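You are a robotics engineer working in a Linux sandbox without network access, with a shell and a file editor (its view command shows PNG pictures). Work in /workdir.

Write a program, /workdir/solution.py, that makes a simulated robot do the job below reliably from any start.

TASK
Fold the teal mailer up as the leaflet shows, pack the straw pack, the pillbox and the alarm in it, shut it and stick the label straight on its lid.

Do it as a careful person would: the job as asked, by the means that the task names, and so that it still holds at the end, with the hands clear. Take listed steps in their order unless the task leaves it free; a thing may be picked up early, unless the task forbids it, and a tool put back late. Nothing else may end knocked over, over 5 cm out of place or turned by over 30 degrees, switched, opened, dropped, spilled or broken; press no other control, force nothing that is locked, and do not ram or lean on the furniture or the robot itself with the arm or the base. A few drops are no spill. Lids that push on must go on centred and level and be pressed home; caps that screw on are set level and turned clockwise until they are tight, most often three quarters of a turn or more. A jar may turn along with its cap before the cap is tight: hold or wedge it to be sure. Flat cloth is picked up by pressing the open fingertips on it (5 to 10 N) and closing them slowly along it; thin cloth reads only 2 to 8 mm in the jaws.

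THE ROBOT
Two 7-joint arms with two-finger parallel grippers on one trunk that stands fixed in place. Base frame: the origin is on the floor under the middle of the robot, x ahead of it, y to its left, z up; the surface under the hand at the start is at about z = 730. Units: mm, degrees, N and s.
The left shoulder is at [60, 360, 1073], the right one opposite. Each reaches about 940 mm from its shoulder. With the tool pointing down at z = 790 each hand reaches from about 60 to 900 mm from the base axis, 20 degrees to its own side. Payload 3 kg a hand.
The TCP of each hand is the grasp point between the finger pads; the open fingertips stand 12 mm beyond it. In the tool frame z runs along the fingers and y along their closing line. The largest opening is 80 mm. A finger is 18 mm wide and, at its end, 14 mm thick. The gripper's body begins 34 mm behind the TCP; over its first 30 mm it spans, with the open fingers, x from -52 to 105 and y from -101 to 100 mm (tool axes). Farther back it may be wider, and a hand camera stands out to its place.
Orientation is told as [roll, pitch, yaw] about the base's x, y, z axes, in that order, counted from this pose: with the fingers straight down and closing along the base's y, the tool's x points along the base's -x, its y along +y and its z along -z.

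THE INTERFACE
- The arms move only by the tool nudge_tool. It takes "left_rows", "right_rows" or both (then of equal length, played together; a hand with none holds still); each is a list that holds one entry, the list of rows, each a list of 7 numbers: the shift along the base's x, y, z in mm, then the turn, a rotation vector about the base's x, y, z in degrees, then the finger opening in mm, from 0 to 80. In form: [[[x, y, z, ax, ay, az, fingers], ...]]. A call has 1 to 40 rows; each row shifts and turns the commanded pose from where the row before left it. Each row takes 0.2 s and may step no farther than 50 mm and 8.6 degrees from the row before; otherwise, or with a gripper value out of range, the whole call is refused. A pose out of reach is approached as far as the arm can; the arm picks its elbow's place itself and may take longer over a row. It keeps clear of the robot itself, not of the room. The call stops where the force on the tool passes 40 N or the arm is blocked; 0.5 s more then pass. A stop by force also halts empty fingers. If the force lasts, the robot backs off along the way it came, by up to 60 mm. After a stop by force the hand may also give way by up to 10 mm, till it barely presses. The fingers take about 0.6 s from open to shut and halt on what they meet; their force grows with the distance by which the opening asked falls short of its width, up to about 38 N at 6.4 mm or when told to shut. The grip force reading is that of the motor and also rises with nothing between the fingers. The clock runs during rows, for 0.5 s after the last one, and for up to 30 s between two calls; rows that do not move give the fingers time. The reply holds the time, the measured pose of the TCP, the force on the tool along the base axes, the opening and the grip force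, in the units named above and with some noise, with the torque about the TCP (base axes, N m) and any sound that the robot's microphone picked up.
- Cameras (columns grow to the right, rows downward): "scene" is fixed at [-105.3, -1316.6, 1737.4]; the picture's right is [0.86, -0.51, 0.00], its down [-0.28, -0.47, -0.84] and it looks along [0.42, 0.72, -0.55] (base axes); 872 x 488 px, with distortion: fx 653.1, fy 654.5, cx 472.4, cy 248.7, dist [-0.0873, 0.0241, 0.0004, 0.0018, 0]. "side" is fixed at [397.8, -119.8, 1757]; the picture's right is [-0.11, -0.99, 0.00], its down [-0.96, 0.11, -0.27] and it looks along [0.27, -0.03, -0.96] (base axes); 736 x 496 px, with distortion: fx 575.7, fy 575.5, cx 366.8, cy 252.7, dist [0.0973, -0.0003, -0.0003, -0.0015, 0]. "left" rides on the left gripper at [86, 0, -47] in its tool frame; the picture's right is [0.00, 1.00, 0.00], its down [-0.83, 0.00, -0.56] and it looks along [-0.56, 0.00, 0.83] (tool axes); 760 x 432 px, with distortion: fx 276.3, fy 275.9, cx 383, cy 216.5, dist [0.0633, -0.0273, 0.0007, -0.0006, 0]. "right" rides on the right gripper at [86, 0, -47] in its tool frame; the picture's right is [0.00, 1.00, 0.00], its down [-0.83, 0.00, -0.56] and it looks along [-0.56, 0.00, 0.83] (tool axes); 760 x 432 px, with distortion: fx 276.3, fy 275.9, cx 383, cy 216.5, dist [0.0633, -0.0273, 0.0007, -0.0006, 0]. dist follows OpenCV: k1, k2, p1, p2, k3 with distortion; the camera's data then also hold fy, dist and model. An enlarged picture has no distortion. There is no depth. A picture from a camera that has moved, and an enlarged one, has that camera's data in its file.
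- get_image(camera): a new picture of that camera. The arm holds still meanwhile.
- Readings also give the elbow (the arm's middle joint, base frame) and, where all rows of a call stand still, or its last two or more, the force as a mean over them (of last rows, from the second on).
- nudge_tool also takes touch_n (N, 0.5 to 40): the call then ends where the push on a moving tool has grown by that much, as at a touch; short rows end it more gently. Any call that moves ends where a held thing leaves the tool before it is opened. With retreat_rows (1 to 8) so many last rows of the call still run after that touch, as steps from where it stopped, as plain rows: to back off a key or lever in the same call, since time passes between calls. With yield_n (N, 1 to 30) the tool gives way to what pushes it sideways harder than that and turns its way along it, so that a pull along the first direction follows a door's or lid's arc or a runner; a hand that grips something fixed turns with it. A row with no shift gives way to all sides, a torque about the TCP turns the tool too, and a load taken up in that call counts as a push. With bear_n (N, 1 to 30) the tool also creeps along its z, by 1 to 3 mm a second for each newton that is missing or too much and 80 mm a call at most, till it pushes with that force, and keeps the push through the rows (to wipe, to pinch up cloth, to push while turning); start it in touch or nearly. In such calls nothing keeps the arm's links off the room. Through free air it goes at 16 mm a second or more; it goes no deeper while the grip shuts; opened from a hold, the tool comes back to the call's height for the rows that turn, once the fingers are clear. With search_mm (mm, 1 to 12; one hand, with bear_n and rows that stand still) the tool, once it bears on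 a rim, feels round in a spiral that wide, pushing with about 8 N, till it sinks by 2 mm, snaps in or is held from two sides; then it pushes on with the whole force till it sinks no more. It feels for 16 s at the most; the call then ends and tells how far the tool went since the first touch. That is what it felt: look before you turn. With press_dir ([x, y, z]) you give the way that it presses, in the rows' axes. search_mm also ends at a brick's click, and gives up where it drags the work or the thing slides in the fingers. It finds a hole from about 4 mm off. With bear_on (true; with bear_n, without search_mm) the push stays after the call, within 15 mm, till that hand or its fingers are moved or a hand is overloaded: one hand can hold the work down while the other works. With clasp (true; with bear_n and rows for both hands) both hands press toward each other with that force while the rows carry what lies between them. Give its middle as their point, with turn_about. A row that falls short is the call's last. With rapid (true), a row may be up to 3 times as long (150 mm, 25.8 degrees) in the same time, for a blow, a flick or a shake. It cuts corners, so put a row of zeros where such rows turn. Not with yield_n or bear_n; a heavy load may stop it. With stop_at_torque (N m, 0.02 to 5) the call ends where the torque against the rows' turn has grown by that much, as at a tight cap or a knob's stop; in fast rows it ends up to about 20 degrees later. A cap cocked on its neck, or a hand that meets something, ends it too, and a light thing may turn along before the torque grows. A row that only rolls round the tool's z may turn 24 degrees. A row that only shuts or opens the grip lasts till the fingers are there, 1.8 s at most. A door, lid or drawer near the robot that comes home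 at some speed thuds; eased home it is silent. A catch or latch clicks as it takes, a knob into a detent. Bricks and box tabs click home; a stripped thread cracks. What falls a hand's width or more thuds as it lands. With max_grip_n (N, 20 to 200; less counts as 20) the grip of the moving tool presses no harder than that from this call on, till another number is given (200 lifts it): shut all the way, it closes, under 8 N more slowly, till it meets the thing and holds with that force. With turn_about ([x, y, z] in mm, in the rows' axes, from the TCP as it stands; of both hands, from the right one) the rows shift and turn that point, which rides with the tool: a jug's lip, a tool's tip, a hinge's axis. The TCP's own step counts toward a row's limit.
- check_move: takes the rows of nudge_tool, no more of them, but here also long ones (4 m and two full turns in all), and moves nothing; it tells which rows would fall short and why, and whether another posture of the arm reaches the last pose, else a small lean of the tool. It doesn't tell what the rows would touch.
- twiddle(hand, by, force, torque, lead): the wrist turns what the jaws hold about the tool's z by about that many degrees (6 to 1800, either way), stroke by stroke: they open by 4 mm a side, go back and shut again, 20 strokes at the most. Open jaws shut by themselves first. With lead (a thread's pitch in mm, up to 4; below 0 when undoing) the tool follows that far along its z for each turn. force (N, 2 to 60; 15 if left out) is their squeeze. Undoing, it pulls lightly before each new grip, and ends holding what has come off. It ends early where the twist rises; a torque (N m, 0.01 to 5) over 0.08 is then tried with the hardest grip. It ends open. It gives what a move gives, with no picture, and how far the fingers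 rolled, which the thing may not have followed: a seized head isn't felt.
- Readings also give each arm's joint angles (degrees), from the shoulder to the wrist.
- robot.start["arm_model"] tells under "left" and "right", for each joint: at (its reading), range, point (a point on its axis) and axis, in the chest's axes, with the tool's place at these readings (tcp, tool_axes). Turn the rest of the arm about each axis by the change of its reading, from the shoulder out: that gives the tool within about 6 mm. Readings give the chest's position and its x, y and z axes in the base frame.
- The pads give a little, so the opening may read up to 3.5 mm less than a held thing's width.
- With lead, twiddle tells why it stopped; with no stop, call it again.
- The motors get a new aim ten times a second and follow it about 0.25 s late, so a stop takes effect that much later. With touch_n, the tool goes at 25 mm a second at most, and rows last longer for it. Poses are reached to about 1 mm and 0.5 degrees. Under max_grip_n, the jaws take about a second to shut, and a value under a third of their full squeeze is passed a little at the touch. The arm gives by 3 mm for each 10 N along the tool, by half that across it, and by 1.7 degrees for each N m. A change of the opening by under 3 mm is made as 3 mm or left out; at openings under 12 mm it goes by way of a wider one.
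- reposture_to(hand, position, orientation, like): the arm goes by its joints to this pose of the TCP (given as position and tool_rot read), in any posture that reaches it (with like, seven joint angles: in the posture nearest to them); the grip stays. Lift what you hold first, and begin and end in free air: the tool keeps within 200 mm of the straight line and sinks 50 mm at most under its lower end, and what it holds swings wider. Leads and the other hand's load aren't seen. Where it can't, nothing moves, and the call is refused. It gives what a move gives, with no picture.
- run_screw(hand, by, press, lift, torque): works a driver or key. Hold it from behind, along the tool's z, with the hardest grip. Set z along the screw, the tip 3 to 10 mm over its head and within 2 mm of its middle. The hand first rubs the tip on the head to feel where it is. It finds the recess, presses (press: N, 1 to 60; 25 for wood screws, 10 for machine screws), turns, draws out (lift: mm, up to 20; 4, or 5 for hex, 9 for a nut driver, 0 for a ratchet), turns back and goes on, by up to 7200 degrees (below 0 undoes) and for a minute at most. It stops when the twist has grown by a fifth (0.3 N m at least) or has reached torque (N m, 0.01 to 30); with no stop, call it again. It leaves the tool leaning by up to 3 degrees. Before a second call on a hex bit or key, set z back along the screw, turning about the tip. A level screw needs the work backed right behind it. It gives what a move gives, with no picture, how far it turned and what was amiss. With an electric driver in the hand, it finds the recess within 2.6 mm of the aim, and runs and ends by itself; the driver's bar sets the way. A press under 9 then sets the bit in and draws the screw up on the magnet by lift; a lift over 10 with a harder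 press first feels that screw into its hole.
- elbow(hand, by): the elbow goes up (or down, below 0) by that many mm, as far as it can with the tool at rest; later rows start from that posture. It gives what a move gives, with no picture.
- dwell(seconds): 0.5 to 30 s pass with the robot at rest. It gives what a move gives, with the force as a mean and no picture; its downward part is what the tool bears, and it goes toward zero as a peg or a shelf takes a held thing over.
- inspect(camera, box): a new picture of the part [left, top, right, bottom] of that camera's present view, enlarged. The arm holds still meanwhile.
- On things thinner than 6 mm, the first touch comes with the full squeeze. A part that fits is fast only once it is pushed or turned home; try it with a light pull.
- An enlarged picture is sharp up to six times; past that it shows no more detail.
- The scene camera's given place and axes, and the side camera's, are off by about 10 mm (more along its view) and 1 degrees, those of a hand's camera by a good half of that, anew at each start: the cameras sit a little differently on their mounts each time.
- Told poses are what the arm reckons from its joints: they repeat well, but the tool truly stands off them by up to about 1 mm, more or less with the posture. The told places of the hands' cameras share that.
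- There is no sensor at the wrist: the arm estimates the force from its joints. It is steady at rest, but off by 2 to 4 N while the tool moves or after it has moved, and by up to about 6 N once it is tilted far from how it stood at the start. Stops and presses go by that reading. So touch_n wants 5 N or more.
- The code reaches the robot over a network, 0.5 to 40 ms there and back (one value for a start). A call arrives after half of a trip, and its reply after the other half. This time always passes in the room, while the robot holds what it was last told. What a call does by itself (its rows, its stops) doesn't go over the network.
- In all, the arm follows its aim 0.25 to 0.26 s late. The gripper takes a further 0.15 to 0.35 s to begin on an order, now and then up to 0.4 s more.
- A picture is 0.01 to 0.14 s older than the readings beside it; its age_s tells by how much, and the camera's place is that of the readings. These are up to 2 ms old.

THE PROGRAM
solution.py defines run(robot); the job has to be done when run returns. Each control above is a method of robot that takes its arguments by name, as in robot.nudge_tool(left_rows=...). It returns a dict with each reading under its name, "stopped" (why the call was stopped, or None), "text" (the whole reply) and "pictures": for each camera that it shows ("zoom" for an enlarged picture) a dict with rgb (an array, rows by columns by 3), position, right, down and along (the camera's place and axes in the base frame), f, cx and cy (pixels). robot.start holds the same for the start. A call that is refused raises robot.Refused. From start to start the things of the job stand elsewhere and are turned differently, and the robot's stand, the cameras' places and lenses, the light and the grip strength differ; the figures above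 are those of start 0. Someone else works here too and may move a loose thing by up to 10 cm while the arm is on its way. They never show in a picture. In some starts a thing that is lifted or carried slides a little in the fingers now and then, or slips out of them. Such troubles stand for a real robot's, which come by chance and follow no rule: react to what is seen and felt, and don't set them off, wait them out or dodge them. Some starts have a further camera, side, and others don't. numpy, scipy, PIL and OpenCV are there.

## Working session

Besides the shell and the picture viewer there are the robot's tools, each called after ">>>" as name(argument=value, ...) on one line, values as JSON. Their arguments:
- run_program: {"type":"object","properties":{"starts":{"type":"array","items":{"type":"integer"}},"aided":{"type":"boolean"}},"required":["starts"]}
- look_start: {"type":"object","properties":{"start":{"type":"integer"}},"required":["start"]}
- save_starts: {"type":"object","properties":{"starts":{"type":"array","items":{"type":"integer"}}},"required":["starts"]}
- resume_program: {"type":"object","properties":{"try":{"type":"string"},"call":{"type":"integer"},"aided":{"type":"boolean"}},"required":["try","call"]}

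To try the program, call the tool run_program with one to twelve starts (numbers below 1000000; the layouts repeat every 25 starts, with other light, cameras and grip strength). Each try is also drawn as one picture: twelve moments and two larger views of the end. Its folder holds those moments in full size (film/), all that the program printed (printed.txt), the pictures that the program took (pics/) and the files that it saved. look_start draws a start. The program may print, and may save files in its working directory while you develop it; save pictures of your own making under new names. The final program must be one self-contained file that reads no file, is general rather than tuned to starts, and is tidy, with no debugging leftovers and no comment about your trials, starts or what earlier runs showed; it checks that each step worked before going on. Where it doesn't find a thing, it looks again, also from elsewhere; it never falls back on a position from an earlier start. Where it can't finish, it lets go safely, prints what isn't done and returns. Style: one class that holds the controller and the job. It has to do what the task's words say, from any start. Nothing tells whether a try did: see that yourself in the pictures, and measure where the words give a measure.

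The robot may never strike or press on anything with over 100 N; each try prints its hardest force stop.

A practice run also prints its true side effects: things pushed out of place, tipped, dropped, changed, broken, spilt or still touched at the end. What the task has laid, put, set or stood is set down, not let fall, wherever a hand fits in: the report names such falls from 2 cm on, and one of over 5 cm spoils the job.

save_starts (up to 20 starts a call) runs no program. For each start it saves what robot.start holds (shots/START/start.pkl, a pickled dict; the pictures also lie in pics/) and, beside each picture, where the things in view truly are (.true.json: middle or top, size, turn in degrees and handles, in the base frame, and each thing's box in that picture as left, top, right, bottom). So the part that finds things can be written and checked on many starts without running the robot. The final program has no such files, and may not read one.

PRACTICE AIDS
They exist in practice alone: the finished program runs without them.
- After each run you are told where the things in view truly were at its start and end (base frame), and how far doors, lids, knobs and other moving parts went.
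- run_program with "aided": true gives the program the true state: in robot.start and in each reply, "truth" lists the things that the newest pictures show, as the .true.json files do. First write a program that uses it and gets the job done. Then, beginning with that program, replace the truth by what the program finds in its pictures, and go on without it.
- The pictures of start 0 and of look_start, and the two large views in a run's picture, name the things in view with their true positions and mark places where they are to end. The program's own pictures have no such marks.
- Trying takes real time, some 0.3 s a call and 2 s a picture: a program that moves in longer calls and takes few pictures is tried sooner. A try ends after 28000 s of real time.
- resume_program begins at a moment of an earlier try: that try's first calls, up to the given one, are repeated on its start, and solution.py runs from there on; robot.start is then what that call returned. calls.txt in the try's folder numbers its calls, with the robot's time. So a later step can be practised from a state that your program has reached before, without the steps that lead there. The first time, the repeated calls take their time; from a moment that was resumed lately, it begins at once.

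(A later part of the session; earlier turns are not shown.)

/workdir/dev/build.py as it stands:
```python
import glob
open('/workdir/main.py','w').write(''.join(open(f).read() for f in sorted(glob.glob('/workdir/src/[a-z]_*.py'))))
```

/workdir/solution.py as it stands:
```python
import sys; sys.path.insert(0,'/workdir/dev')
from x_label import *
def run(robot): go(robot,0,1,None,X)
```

```bash
cd /workdir; cat src/h_job.py
```

```text
    # ------------------------------------------------------------------------ the items

    def holds(self, width):
        return abs(self.reading['left_gripper_width'] + 1.5 - width) < 6

    def reach_for(self, name):
        """Brings the left hand close over an item, following it if it has been moved; gives the grip."""
        height = 120
        for _ in range(8):
            grip = self.best_grip(name)
            goal = posed(self.things[name], [grip[0]])[0]
            if height == 120:
                self.prepare('left', goal)
            self.travel('left', lifted(goal, height))
            seen = self.find_thing(name, [self.picture('left')], self.things[name])
            if seen is None or not self.off_mailer(seen):
                self.locate(name)
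                height = 120
                continue
            steady = near(self.things[name], seen, 6, 5, 180)
            self.things[name] = self.things[name] + offset_to(self.things[name], seen, 180)
            if steady and height == 40:
                return grip
            height = 40
        raise RuntimeError(f'the {name} could not be made out')

    def pick_up(self, name):
        for _ in range(4):
            grip, width, awkward = self.reach_for(name)
            goal = posed(self.things[name], [grip])[0]
            self.move({'left': [lifted(goal, 40), lifted(goal, 22)]}, 15)
            if not self.feel('left', [goal], touch_n=8):
                self.set_jaws('left', 0)
                self.feel('left', [lifted(self.aim['left'], 12)])
                if self.holds(width):
                    self.carrier, self.load = 'left', (name, grip, width)
                    return grip, width, awkward
                self.feel('left', [gripping(goal, 0)], touch_n=8)
                self.set_jaws('left', 80)
            self.shift('left', 60)
        raise RuntimeError(f'the {name} could not be gripped')

    def check_hold(self, width):
        if not self.holds(width):
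            self.carrier = None
            raise RuntimeError('the item slipped out of the fingers')

    def release_at(self, goal, width):
        self.check_hold(width)
        self.feel('left', [gripping(goal, 0)], touch_n=7)
        self.set_jaws('left', min(80, width + 8))
        self.carrier = None

    def set_down(self, name, place, grip, width):
        """Sets an item down at a place, or where it lay before if something is in the way there."""
        for spot in (place, self.things[name]):
            goal = posed(spot, [grip])[0]
            self.prepare('left', goal)
            self.travel('left', lifted(goal, 32, 0), 25)
            self.check_hold(width)
            if not self.feel('left', [lifted(goal, 7, 0)], touch_n=7):
                break
        self.release_at(goal, width)
        self.things[name] = spot
        self.shift('left', 60, 15)

    def put_back(self):
        """Sets an item that is still in the hand down where it was taken from."""
        if self.carrier == 'left':
            name, grip, width = self.load
            with suppress(RuntimeError):
                self.check_hold(width)
                self.set_down(name, self.things[name], grip, width)
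            self.carrier = None

    def park(self, name, sweep):
        grip, width, _ = self.pick_up(name)
        self.set_down(name, self.parking_place(name, grip, sweep), grip, width)

    def clear_way(self, sweep):
        """Moves the items that lie in a sweep out of it."""
        for name in sorted(self.in_way(sweep), key=lambda name: -self.things[name][1]):
            self.attempt(partial(self.park, name, sweep), {}, lambda: not self.interrupted)

    def pack(self, name):
        """Lays an item on what is in the mailer already."""
        grip, width, awkward = self.pick_up(name)
        if awkward > 10:
            self.set_down(name, self.parking_place(name, grip, self.lid_sweep(self.place)), grip, width)
            grip, width, _ = self.pick_up(name)
        corners = (block_corners(THINGS[name][0]) - grip[0]) @ grip[1]
        shift = -corners[:, 0].mean()
        goal = posed(self.place, packing_path(shift, width, self.stack)['bring'][0], -1)[0]
        self.prepare('left', goal)
        self.travel('left', goal, 25)
        self.check_hold(width)
        slide = self.find_held(THINGS[name][1], [self.picture(hand) for hand in HANDS], 'left', corners)
        slid = slide[0] if slide is not None and abs(slide[0]) > 7 else 0
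        path = packing_path(shift - slid, width, self.stack)
        self.strokes(-1, path, 'approach')
        self.release_at(posed(self.place, path['lower'][0], -1)[0], width)
        self.strokes(-1, path, 'leave')

    def packed(self, name):
        """Whether an item shows on top of what was in the mailer; if so, it counts as packed."""
        (length, breadth, _, height), colours = THINGS[name][:2]
        if self.interrupted and self.search(name):
            return False
        corners = block_corners((min(length, 70), breadth - 8, self.stack + height))
        place, share = fit_solid(self.views, colours.replace(' black', ''),
                                 lambda place: placed(place, corners), self.place, (12, 12, 8))
        if share < 0.3 or self.off_mailer(place):
            return False
        self.stack += height
        del self.things[name]
        return True

    # ------------------------------------------------------------------------ moving the mailer

    def push_blank(self, goal):
        """Moves the flat blank toward a place between shut fingertips in two opposite corners."""
        way = between(self.place, goal)
        count, cage = self.cage_plan(way)
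        if count < 2:
            raise RuntimeError('the hands cannot get at the blank')

        def tips(places, z, out=0):
            return {hand: [posed(place, [caging(*cage[hand], z, out)])[0] for place in places] for hand in HANDS}

        way = way[:count]
        self.arrange(tips(way, 0))
        self.move(tips(way[:1], 80, 10))
        self.move(tips(way[:1], 16, 10), 25)
        self.move(tips(way[:1], 3, 10), 3)
        self.touch_table(*HANDS)
        self.move(tips(way[:1], 1.7, 10), 2)
        self.trim_heights()
        self.move(tips(way[:1], 1.3), 2, touch_n=15)
        for first in range(1, count, 5):
            self.trim_heights()
            self.move(tips(way[first:first + 5], 1.3), 5, 1.5, touch_n=15)
            self.place = way[first:first + 5][-1]
        self.move(tips(way[-1:], 2.5, 5), 3)

    def bring_blank(self):
        """Gets the flat blank to where its front wall overhangs the table."""
        for _ in range(8):
            route = self.blank_route()
            self.clear_way(self.whole_sweep(route))
            if near(self.place, self.wall_place, 12, 4) and self.overhang(self.place) > 22:
                return
            goal = route[-1] if near(self.place, route[1], 12, 4) else route[1]
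            self.attempt(partial(self.push_blank, goal), {}, lambda: True)
        raise RuntimeError('the blank does not get to the edge of the table')

    def slide(self, goal):
        """Takes the mailer to a place by its front wall."""
        way = between(self.place, goal)
        grip = clamp(0, 40, 0, 3)
        grips = {side: [posed(place, [grip], side)[0] for place in way] for side in SIDES}
        side = min(SIDES, key=lambda side: overreach(self.arms[SIDES[side]], grips[side] + [lifted(grips[side][0], 80)]))
        hand, other, start = SIDES[side], SIDES[-side], gripping(grips[side][0], 44)
        aside = self.rests(place=(goal[0], side * max(side * place[1] + 40 for place in way), -90))[other]
        self.arrange({hand: [self.over(start)] + grips[side], other: [aside] * (len(way) + 1)})
        self.move({hand: [self.over(start), lifted(start, 50)], other: [aside] * 2}, 30)
        self.move({hand: [start]}, 15)
        self.pinch(hand)
        self.move({hand: grips[side]}, 13, 3.1)
        self.place = way[-1]

    def keep_in_place(self):
        """Gets the mailer to where the present stage is done, and the items out of the way."""
        goal, sweep = self.lid_place, self.lid_sweep(self.lid_place)
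        if min(self.fold[f'{side} outer wall'] for side in HANDS) < 90:
            goal = self.tray_place
            sweep += self.tray_sweep(goal) + sliding(TRAY_BOXES, self.place, goal)
        self.clear_way(sweep + sliding(TRAY_BOXES[1:], self.place, goal))
        if not near(self.place, goal, 22, 7):
            self.attempt(partial(self.slide, goal), {}, lambda: near(self.place, goal, 15, 5))
        if self.fold['back wall'] < 76:
            self.attempt(self.right_back_wall, {'back wall': 84, 'lid': -5}, lambda: self.fold['back wall'] > 76)

    # ------------------------------------------------------------------------ folding

    def attempt(self, action, expected, done, tries=4):
        """Repeats an action till a look, in which some creases may have changed, shows it done."""
        for _ in range(tries):
            try:
                action()
                self.interrupted = False
            except RuntimeError as trouble:
                print(f'Interrupted: {trouble}')
                self.put_back()
                self.interrupted = True
            self.look(expected)
            if done():
                return
        raise RuntimeError(f'no success in {tries} tries')

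    def box_attempt(self, action, expected, done):
        def in_place():
            self.keep_in_place()
            action()

        self.attempt(in_place, expected, done)

    def follow_path(self, side, path, hold_bend=SET_TIME):
        """The strokes of a path that come after its approach."""
        for name in list(path)[1:]:
            self.strokes(side, path, name)
            if name == 'bend':
                self.wait(hold_bend)

    def crease(self, side, path, hold, hold_bend=SET_TIME):
        self.begin_holding(side, path, hold)
        self.follow_path(side, path, hold_bend)

    def make_room(self):
        self.choose_places()
        self.look()
        sweep = self.whole_sweep(self.blank_route())
        self.clear_way(sweep)
        for name in ITEMS:
            if self.best_grip(name)[2] > 10:
                self.attempt(partial(self.park, name, sweep), {}, lambda: not self.interrupted)

    def raise_front_wall(self):
        def action():
            if self.fold['front wall'] < 10:
                self.bring_blank()
            self.crease(-1, front_wall_path(), 'beside the floor')

        self.attempt(action, {'front wall': 85}, lambda: self.fold['front wall'] > 72)

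    def raise_back_wall(self):
        def action():
            raising = back_raising(self.fold['back wall'], self.fold['back wall'] + self.fold['lid'])
            path, lowering = back_wall_path(raising), tilting(BACK_CLAMP, raising[:, 0], BACK_PIVOT)
            self.begin_clamping(-1, path, BACK_CLAMP, lowering[0], BACK_CLAMP)
            self.work(1, lowering[::-1], 10)
            self.strokes(-1, path, 'enter')
            self.pinch('left')
            poses, speed, spin = path['rise']
            self.move({'left': posed(self.place, poses, -1), 'right': posed(self.place, lowering)}, speed, spin)
            for stroke in ('bend', 'right'):
                self.strokes(-1, path, stroke)
                self.wait(SET_TIME)
            self.strokes(-1, path, 'ease')
            self.unpinch('left')
            self.strokes(-1, path, 'leave')

        self.attempt(action, {'back wall': 84, 'lid': -12},
                     lambda: self.fold['back wall'] > 72 and self.fold['lid'] > -35)

    def bend_pinched(self, side, path, hold, seconds):
        self.begin_holding(side, path, hold)
        self.pinch(SIDES[side])
        self.strokes(side, path, 'bend')
        self.wait(seconds)
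        self.strokes(side, path, 'ease')
        self.unpinch(SIDES[side])
        self.strokes(side, path, 'leave')

    def right_back_wall(self):
        side = 1 if self.fold['right outer wall'] > 10 else -1
        wall = self.fold['back wall']
        self.bend_pinched(side, righting_path(wall, wall + self.fold['lid']), 'outer wall', 2)

    def fold_ear(self, side, end):
        def action():
            if end == 'back':
                path = back_ear_path(self.fold['back wall'], self.fold[ear])
                self.begin_holding(side, path, 'outer wall')
            else:
                path = front_ear_path()
                self.begin_clamping(side, path, EAR_CLAMP)
            self.follow_path(side, path)

        ear = f'{SIDES[side]} {end} ear'
        self.box_attempt(action, {ear: 90}, lambda: self.find_ear(ear) > 68)

    def roll(self, side):
        """Rolls a side over the ears, and pushes it down till its tab clicks into the floor."""
        hand, raised = SIDES[side], self.fold[f'{SIDES[side]} outer wall']
        path = roll_path(raised if raised > 25 else 0)
        if 'wedge' in path:
            grasp, second = clamp(forward=-1), self.fold[f'{SIDES[-side]} outer wall'] > 45
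            raising = tilting(grasp, np.linspace(0, 8.5 if second else 6, 4), -94 if second else -215)
            self.begin_clamping(side, path, clamp(forward=6), raising[-1], grasp)
            self.work(-side, raising, 6, 3)
            self.strokes(side, path, 'wedge')
            self.work(-side, raising[::-1] + [lifted(grasp, -2.5)], 4, 3)
            self.pinching[self.holder] = self.aim[self.holder]
            self.strokes(side, path, 'lift')
        else:
            self.begin_clamping(side, path, clamp(0, 68, 16))
        self.strokes(side, path, 'over')
        self.unpinch(self.holder)
        self.work(-side, [REST], 25)
        self.holder, self.clicked = None, False
        self.pinching[hand] = self.aim[hand]
        if 'down' in path:
            self.strokes(side, path, 'down')
        for _ in range(6):
            self.feel(hand, posed(self.place, path['pinch'][0], side), *path['pinch'][1:])
            if self.measured(hand)[2] > 27:
                raise RuntimeError('the inner wall does not come down')
            if self.measured(hand)[2] < 13:
                self.bear(hand, 29, 14)
                if not self.clicked:
                    self.feel(hand, [lifted(self.aim[hand], -2.4)], 0.4)
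            if self.clicked:
                self.set_jaws(hand, 20)
                self.bear(hand, 30, 12)
                break
        self.set_jaws(hand, 30)
        del self.pinching[hand]
        self.strokes(side, path, 'leave')

    def roll_side(self, side):
        name = SIDES[side]
        done = {f'{name} {part}': 90.0 for part in ('outer wall', 'wall top', 'inner wall')}
        self.clicked = False
        self.box_attempt(partial(self.roll, side), done,
                         lambda: self.clicked and self.fold[f'{name} outer wall'] > 78)
        done.update({f'{name} front ear': 90.0, f'{name} back ear': 90.0})
        self.fold.update(done)
        self.bent -= set(done)

    def fold_flap(self):
        def action():
            self.bend_pinched(-1, flap_path(self.fold['lid'], self.fold['tuck flap']), 'top of the front wall', SET_TIME)

        self.box_attempt(action, {'lid': -58, 'tuck flap': FLAP_REST},
                         lambda: self.fold['lid'] < -40 and self.fold['tuck flap'] > 50)

    def fold_wing(self, side):
        def action():
            self.begin_clamping(side, path, clamp(right=0))
            self.follow_path(side, path)

        path, wing = wing_path(), f'{SIDES[side]} lid wing'
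        self.box_attempt(action, {wing: 92, 'lid': self.fold['lid']}, lambda: self.fold[wing] > 75)

    def pack_item(self, name):
        self.box_attempt(partial(self.pack, name), {}, partial(self.packed, name))

    def raise_lid(self):
        self.box_attempt(partial(self.crease, -1, lid_raising_path(), 'top of the side wall', 3),
                         {'lid': 0}, lambda: self.fold['lid'] > -25)

    def press_lid(self, x, y, force, seconds=0):
        """Presses on the shut lid with the left fingertips."""
        touch = pose((-x, y, LID_TOP), tool(0), 0)
        self.travel('left', posed(self.place, [lifted(touch, 25)], -1)[0])
        self.press(-1, touch, force)
        if seconds:
            self.wait(seconds)
        self.work(-1, [lifted(touch, 10)], 3)

    def shut(self):
        if self.fold['lid'] < 70:
            path = closing_path()
            self.begin_holding(-1, path, 'top of the side wall')
            self.work(-1, *path['curl'], touch_n=15)
            with suppress(RuntimeError):
                self.work(-1, *path['home'], touch_n=15)
            self.bear('left', 12, 10)
            self.wait(3)
            self.shift('left', 10, 3)
            self.rest()
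        self.press_lid(-30, -40, 14, SET_TIME)

    def is_shut(self):
        return self.fold['lid'] > 85 and self.fold['tuck flap'] > 80

    def shut_lid(self):
        self.attempt(self.shut, SHUT, self.is_shut)

    # ------------------------------------------------------------------------ the label

    def peel_label(self):
        """Takes the label off the feeder by its tab."""
        path, laying = peeling_path(), posed(self.place, poses_of(laying_path()))
        for _ in range(4):
            self.travel('right', posed(self.things['label'], [pose((0, -40, 190), tool(0), 0)])[0])
            seen = self.find_thing('label', [self.picture('right')])
            if seen is None:
                self.locate('label')
                continue
            steady = near(self.things['label'], seen, 10, 6)
            self.things['label'] = seen
            if steady:
                self.jump('right', posed(seen, poses_of(path)) + laying)
                for poses, speed, spin in path.values():
                    self.move({'right': posed(seen, poses)}, speed, spin)
                self.carrier = 'right'
                return
        raise RuntimeError('the label could not be made out')

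    def show_label(self):
        """Carries the label over the lid, before the other hand's camera; gives how it lies in the jaws."""
        laying, watch = posed(self.place, poses_of(laying_path())), posed(self.place, [LABEL_WATCH, LABEL_PIN])
        watch.insert(0, lifted(watch[0], 80))
        self.arrange({'right': laying, 'left': watch + watch[-1:] * (len(laying) - 3)})
        self.move({'right': laying[:2], 'left': watch[:2]}, 20)
        slide = self.find_held(PAPER, [self.picture('left')], 'right', LABEL_HELD)
        if slide is None and self.measured('right')[2] < 0.15:
            self.carrier = None
            raise RuntimeError('the label is not in the fingers')
        return (0, 0, 0) if slide is None else slide

    def lay_label(self):
        if self.carrier != 'right':
            self.peel_label()
        x, z, skew = self.show_label()
        path = {name: ([(tcp - axes @ turn([0, -skew, 0]) @ [x, 0, z], axes @ turn([0, -skew, 0]), jaws)
                        for tcp, axes, jaws in poses], speed, spin)
                for name, (poses, speed, spin) in laying_path().items()}
        self.work(1, path['approach'][0][-1:], 10)
        self.strokes(1, path, 'lay')
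        pin, watch = posed(self.place, [LABEL_PIN, LABEL_WATCH])
        self.move({'left': [lifted(pin, 14)]}, 25)
        self.move({'left': [lifted(pin, -1)]}, 2)
        self.bear('left', 10, keep=True)
        self.carrier = None
        self.strokes(1, path, 'release', 'leave', 'away')
        self.shift('left', 10, 3)
        self.move({'left': [watch]}, 25)

    def label_place(self):
        """The label's offset from where it belongs on the lid, or None if it does not show there."""
        goal = np.r_[placed(self.place, (LABEL_X, 0)), self.place[2]]
        corners = block_corners((*THINGS['label'][0][:2], LID_TOP + 1))
        place, share = fit_solid(self.views, PAPER, lambda place: placed(place, corners), goal, (8, 8, 6))
        return offset_to(goal, place) if share > 0.5 and near(goal, place, 25, 30) else None

    def stick_label(self):
        self.attempt(self.lay_label, SHUT, lambda: self.label_place() is not None)

    def smooth_label(self):
        def action():
            for y in (28, 8, -12, -30):
                self.press_lid(LABEL_X, y, 9)
            self.press_lid(-30, -40, 14, 3)

        self.attempt(action, SHUT, lambda: not self.interrupted and self.is_shut())
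        offset = self.label_place()
        if offset is None or not near((0, 0, 0), offset, 15, 6):
            raise RuntimeError('the label does not lie straight on the lid')

    # ------------------------------------------------------------------------ the job

    def steps(self):
        return [('find the things', self.survey),
                ('make room', self.make_room),
                ('raise the front wall', self.raise_front_wall),
                ('raise the back wall', self.raise_back_wall),
                *[(f'fold in the {name} {end} ear', partial(self.fold_ear, side, end))
                  for side, name in SIDES.items() for end in ('back', 'front')],
                *[(f'roll the {name} side over', partial(self.roll_side, side)) for side, name in SIDES.items()],
                ('fold the tuck flap', self.fold_flap),
                *[(f'fold the {name} wing', partial(self.fold_wing, side)) for side, name in SIDES.items()],
                *[(f'pack the {name}', partial(self.pack_item, name)) for name in ITEMS],
                ('raise the lid', self.raise_lid),
                ('shut the lid', self.shut_lid),
                ('stick the label on', self.stick_label),
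                ('smooth the label down', self.smooth_label)]

    def run(self):
        steps = self.steps()
        for number, (_, step) in enumerate(steps):
            try:
                step()
            except (RuntimeError, self.robot.Refused) as trouble:
                print(f'Gave up ({trouble}). Not done: {"; ".join(what for what, _ in steps[number:])}.')
                self.let_go()
                return
        print('The mailer is folded, packed, shut and labelled.')

    def let_go(self):
        """Leaves the hands open, empty and clear of everything, as far as they can still move."""
        self.settle(*HANDS)
        try:
            self.put_back()
            self.carrier = None
            if self.place is not None:
                self.rest()
        except (RuntimeError, self.robot.Refused) as trouble:
            print(f'The hands could not be taken clear: {trouble}')


def run(robot):
    MailerJob(robot).run()
```

```bash
cd /workdir; ls runs | grep -E '^0(7[7-9]|85)' | tr '\n' ' '; cat dev/tally.py; cat dev/L.sh
```

```text
077_start1 077_start12 077_start16 077_start23 077_start6 077_start7 078_start0 078_start10 078_start2 078_start23 078_start3 078_start4 078_start5 078_start9 079_start10 079_start11 079_start13 079_start14 079_start15 079_start17 079_start18 079_start2 085_start135 085_start14 085_start16 085_start19 085_start20 085_start21 085_start22 085_start24 """stat.py RUNPREFIX.. : tries per step (from approach/bend lines), stops and final errors"""
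import sys,glob,re
for p in sorted(q for a in sys.argv[1:] for q in glob.glob('/workdir/runs/%s*/log.txt'%a)):
    L=open(p).read(); out=[]; errs=re.findall(r'look c\d+ t\d+ \[.*?\] err \[(.*?)\]',L)
    for blk in re.split(r'^STEP ',L,flags=re.M)[1:]:
        n=int(blk.split()[0]); keys=re.findall(r'look .*',blk); star=[k for k in keys if '*' in k]
        extra=[re.findall(r'\*(\w+) ',k)[0] for k in star]
        tag=''
        if len(star)>1: tag+='%s'%','.join(extra)
        if 'INTERR' in blk: tag+=' I%d'%blk.count('INTERR')
        if 'passed its limit' in blk: tag+=' F%d'%blk.count('passed its limit')
        if 'SHORT' in blk: tag+=' S%d'%blk.count('SHORT')
        if 'blocked' in blk: tag+=' B%d'%blk.count('blocked')
        if 'REFUSED' in blk: tag+=' R'
        if 'GAP' in blk: tag+=' GAP'
        if 'FAILED' in blk: tag+=' FAILED'
        if blk.count('   push ')>2: tag+=' push%d'%blk.count('   push ')
        if tag: out.append('%d:%s'%(n,tag.strip()))
    import numpy as np
    E=np.array([[float(x) for x in e.split()] for e in errs]) if errs else np.zeros((1,3))
    print(p.split('/')[-2],'err',np.median(E,0).round(1),' | '.join(out))
#!/bin/bash
# L.sh run from to  : log lines between STEP from and STEP to
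sed -n "/^STEP $2 /,/^STEP $3 /p" /workdir/runs/$1/log.txt | cut -c1-${W:-175} | sed 's/  */ /g; s/\[ /[/g; s/ \]/]/g'
```

```bash
cd /workdir; python dev/build.py; printf "import sys; sys.path.insert(0,'/workdir/dev')\nfrom wrap import *\ndef run(robot): go(robot)\n" > /workdir/solution.py; cp main.py dev/main_087.py
```

```text
(no output)
```

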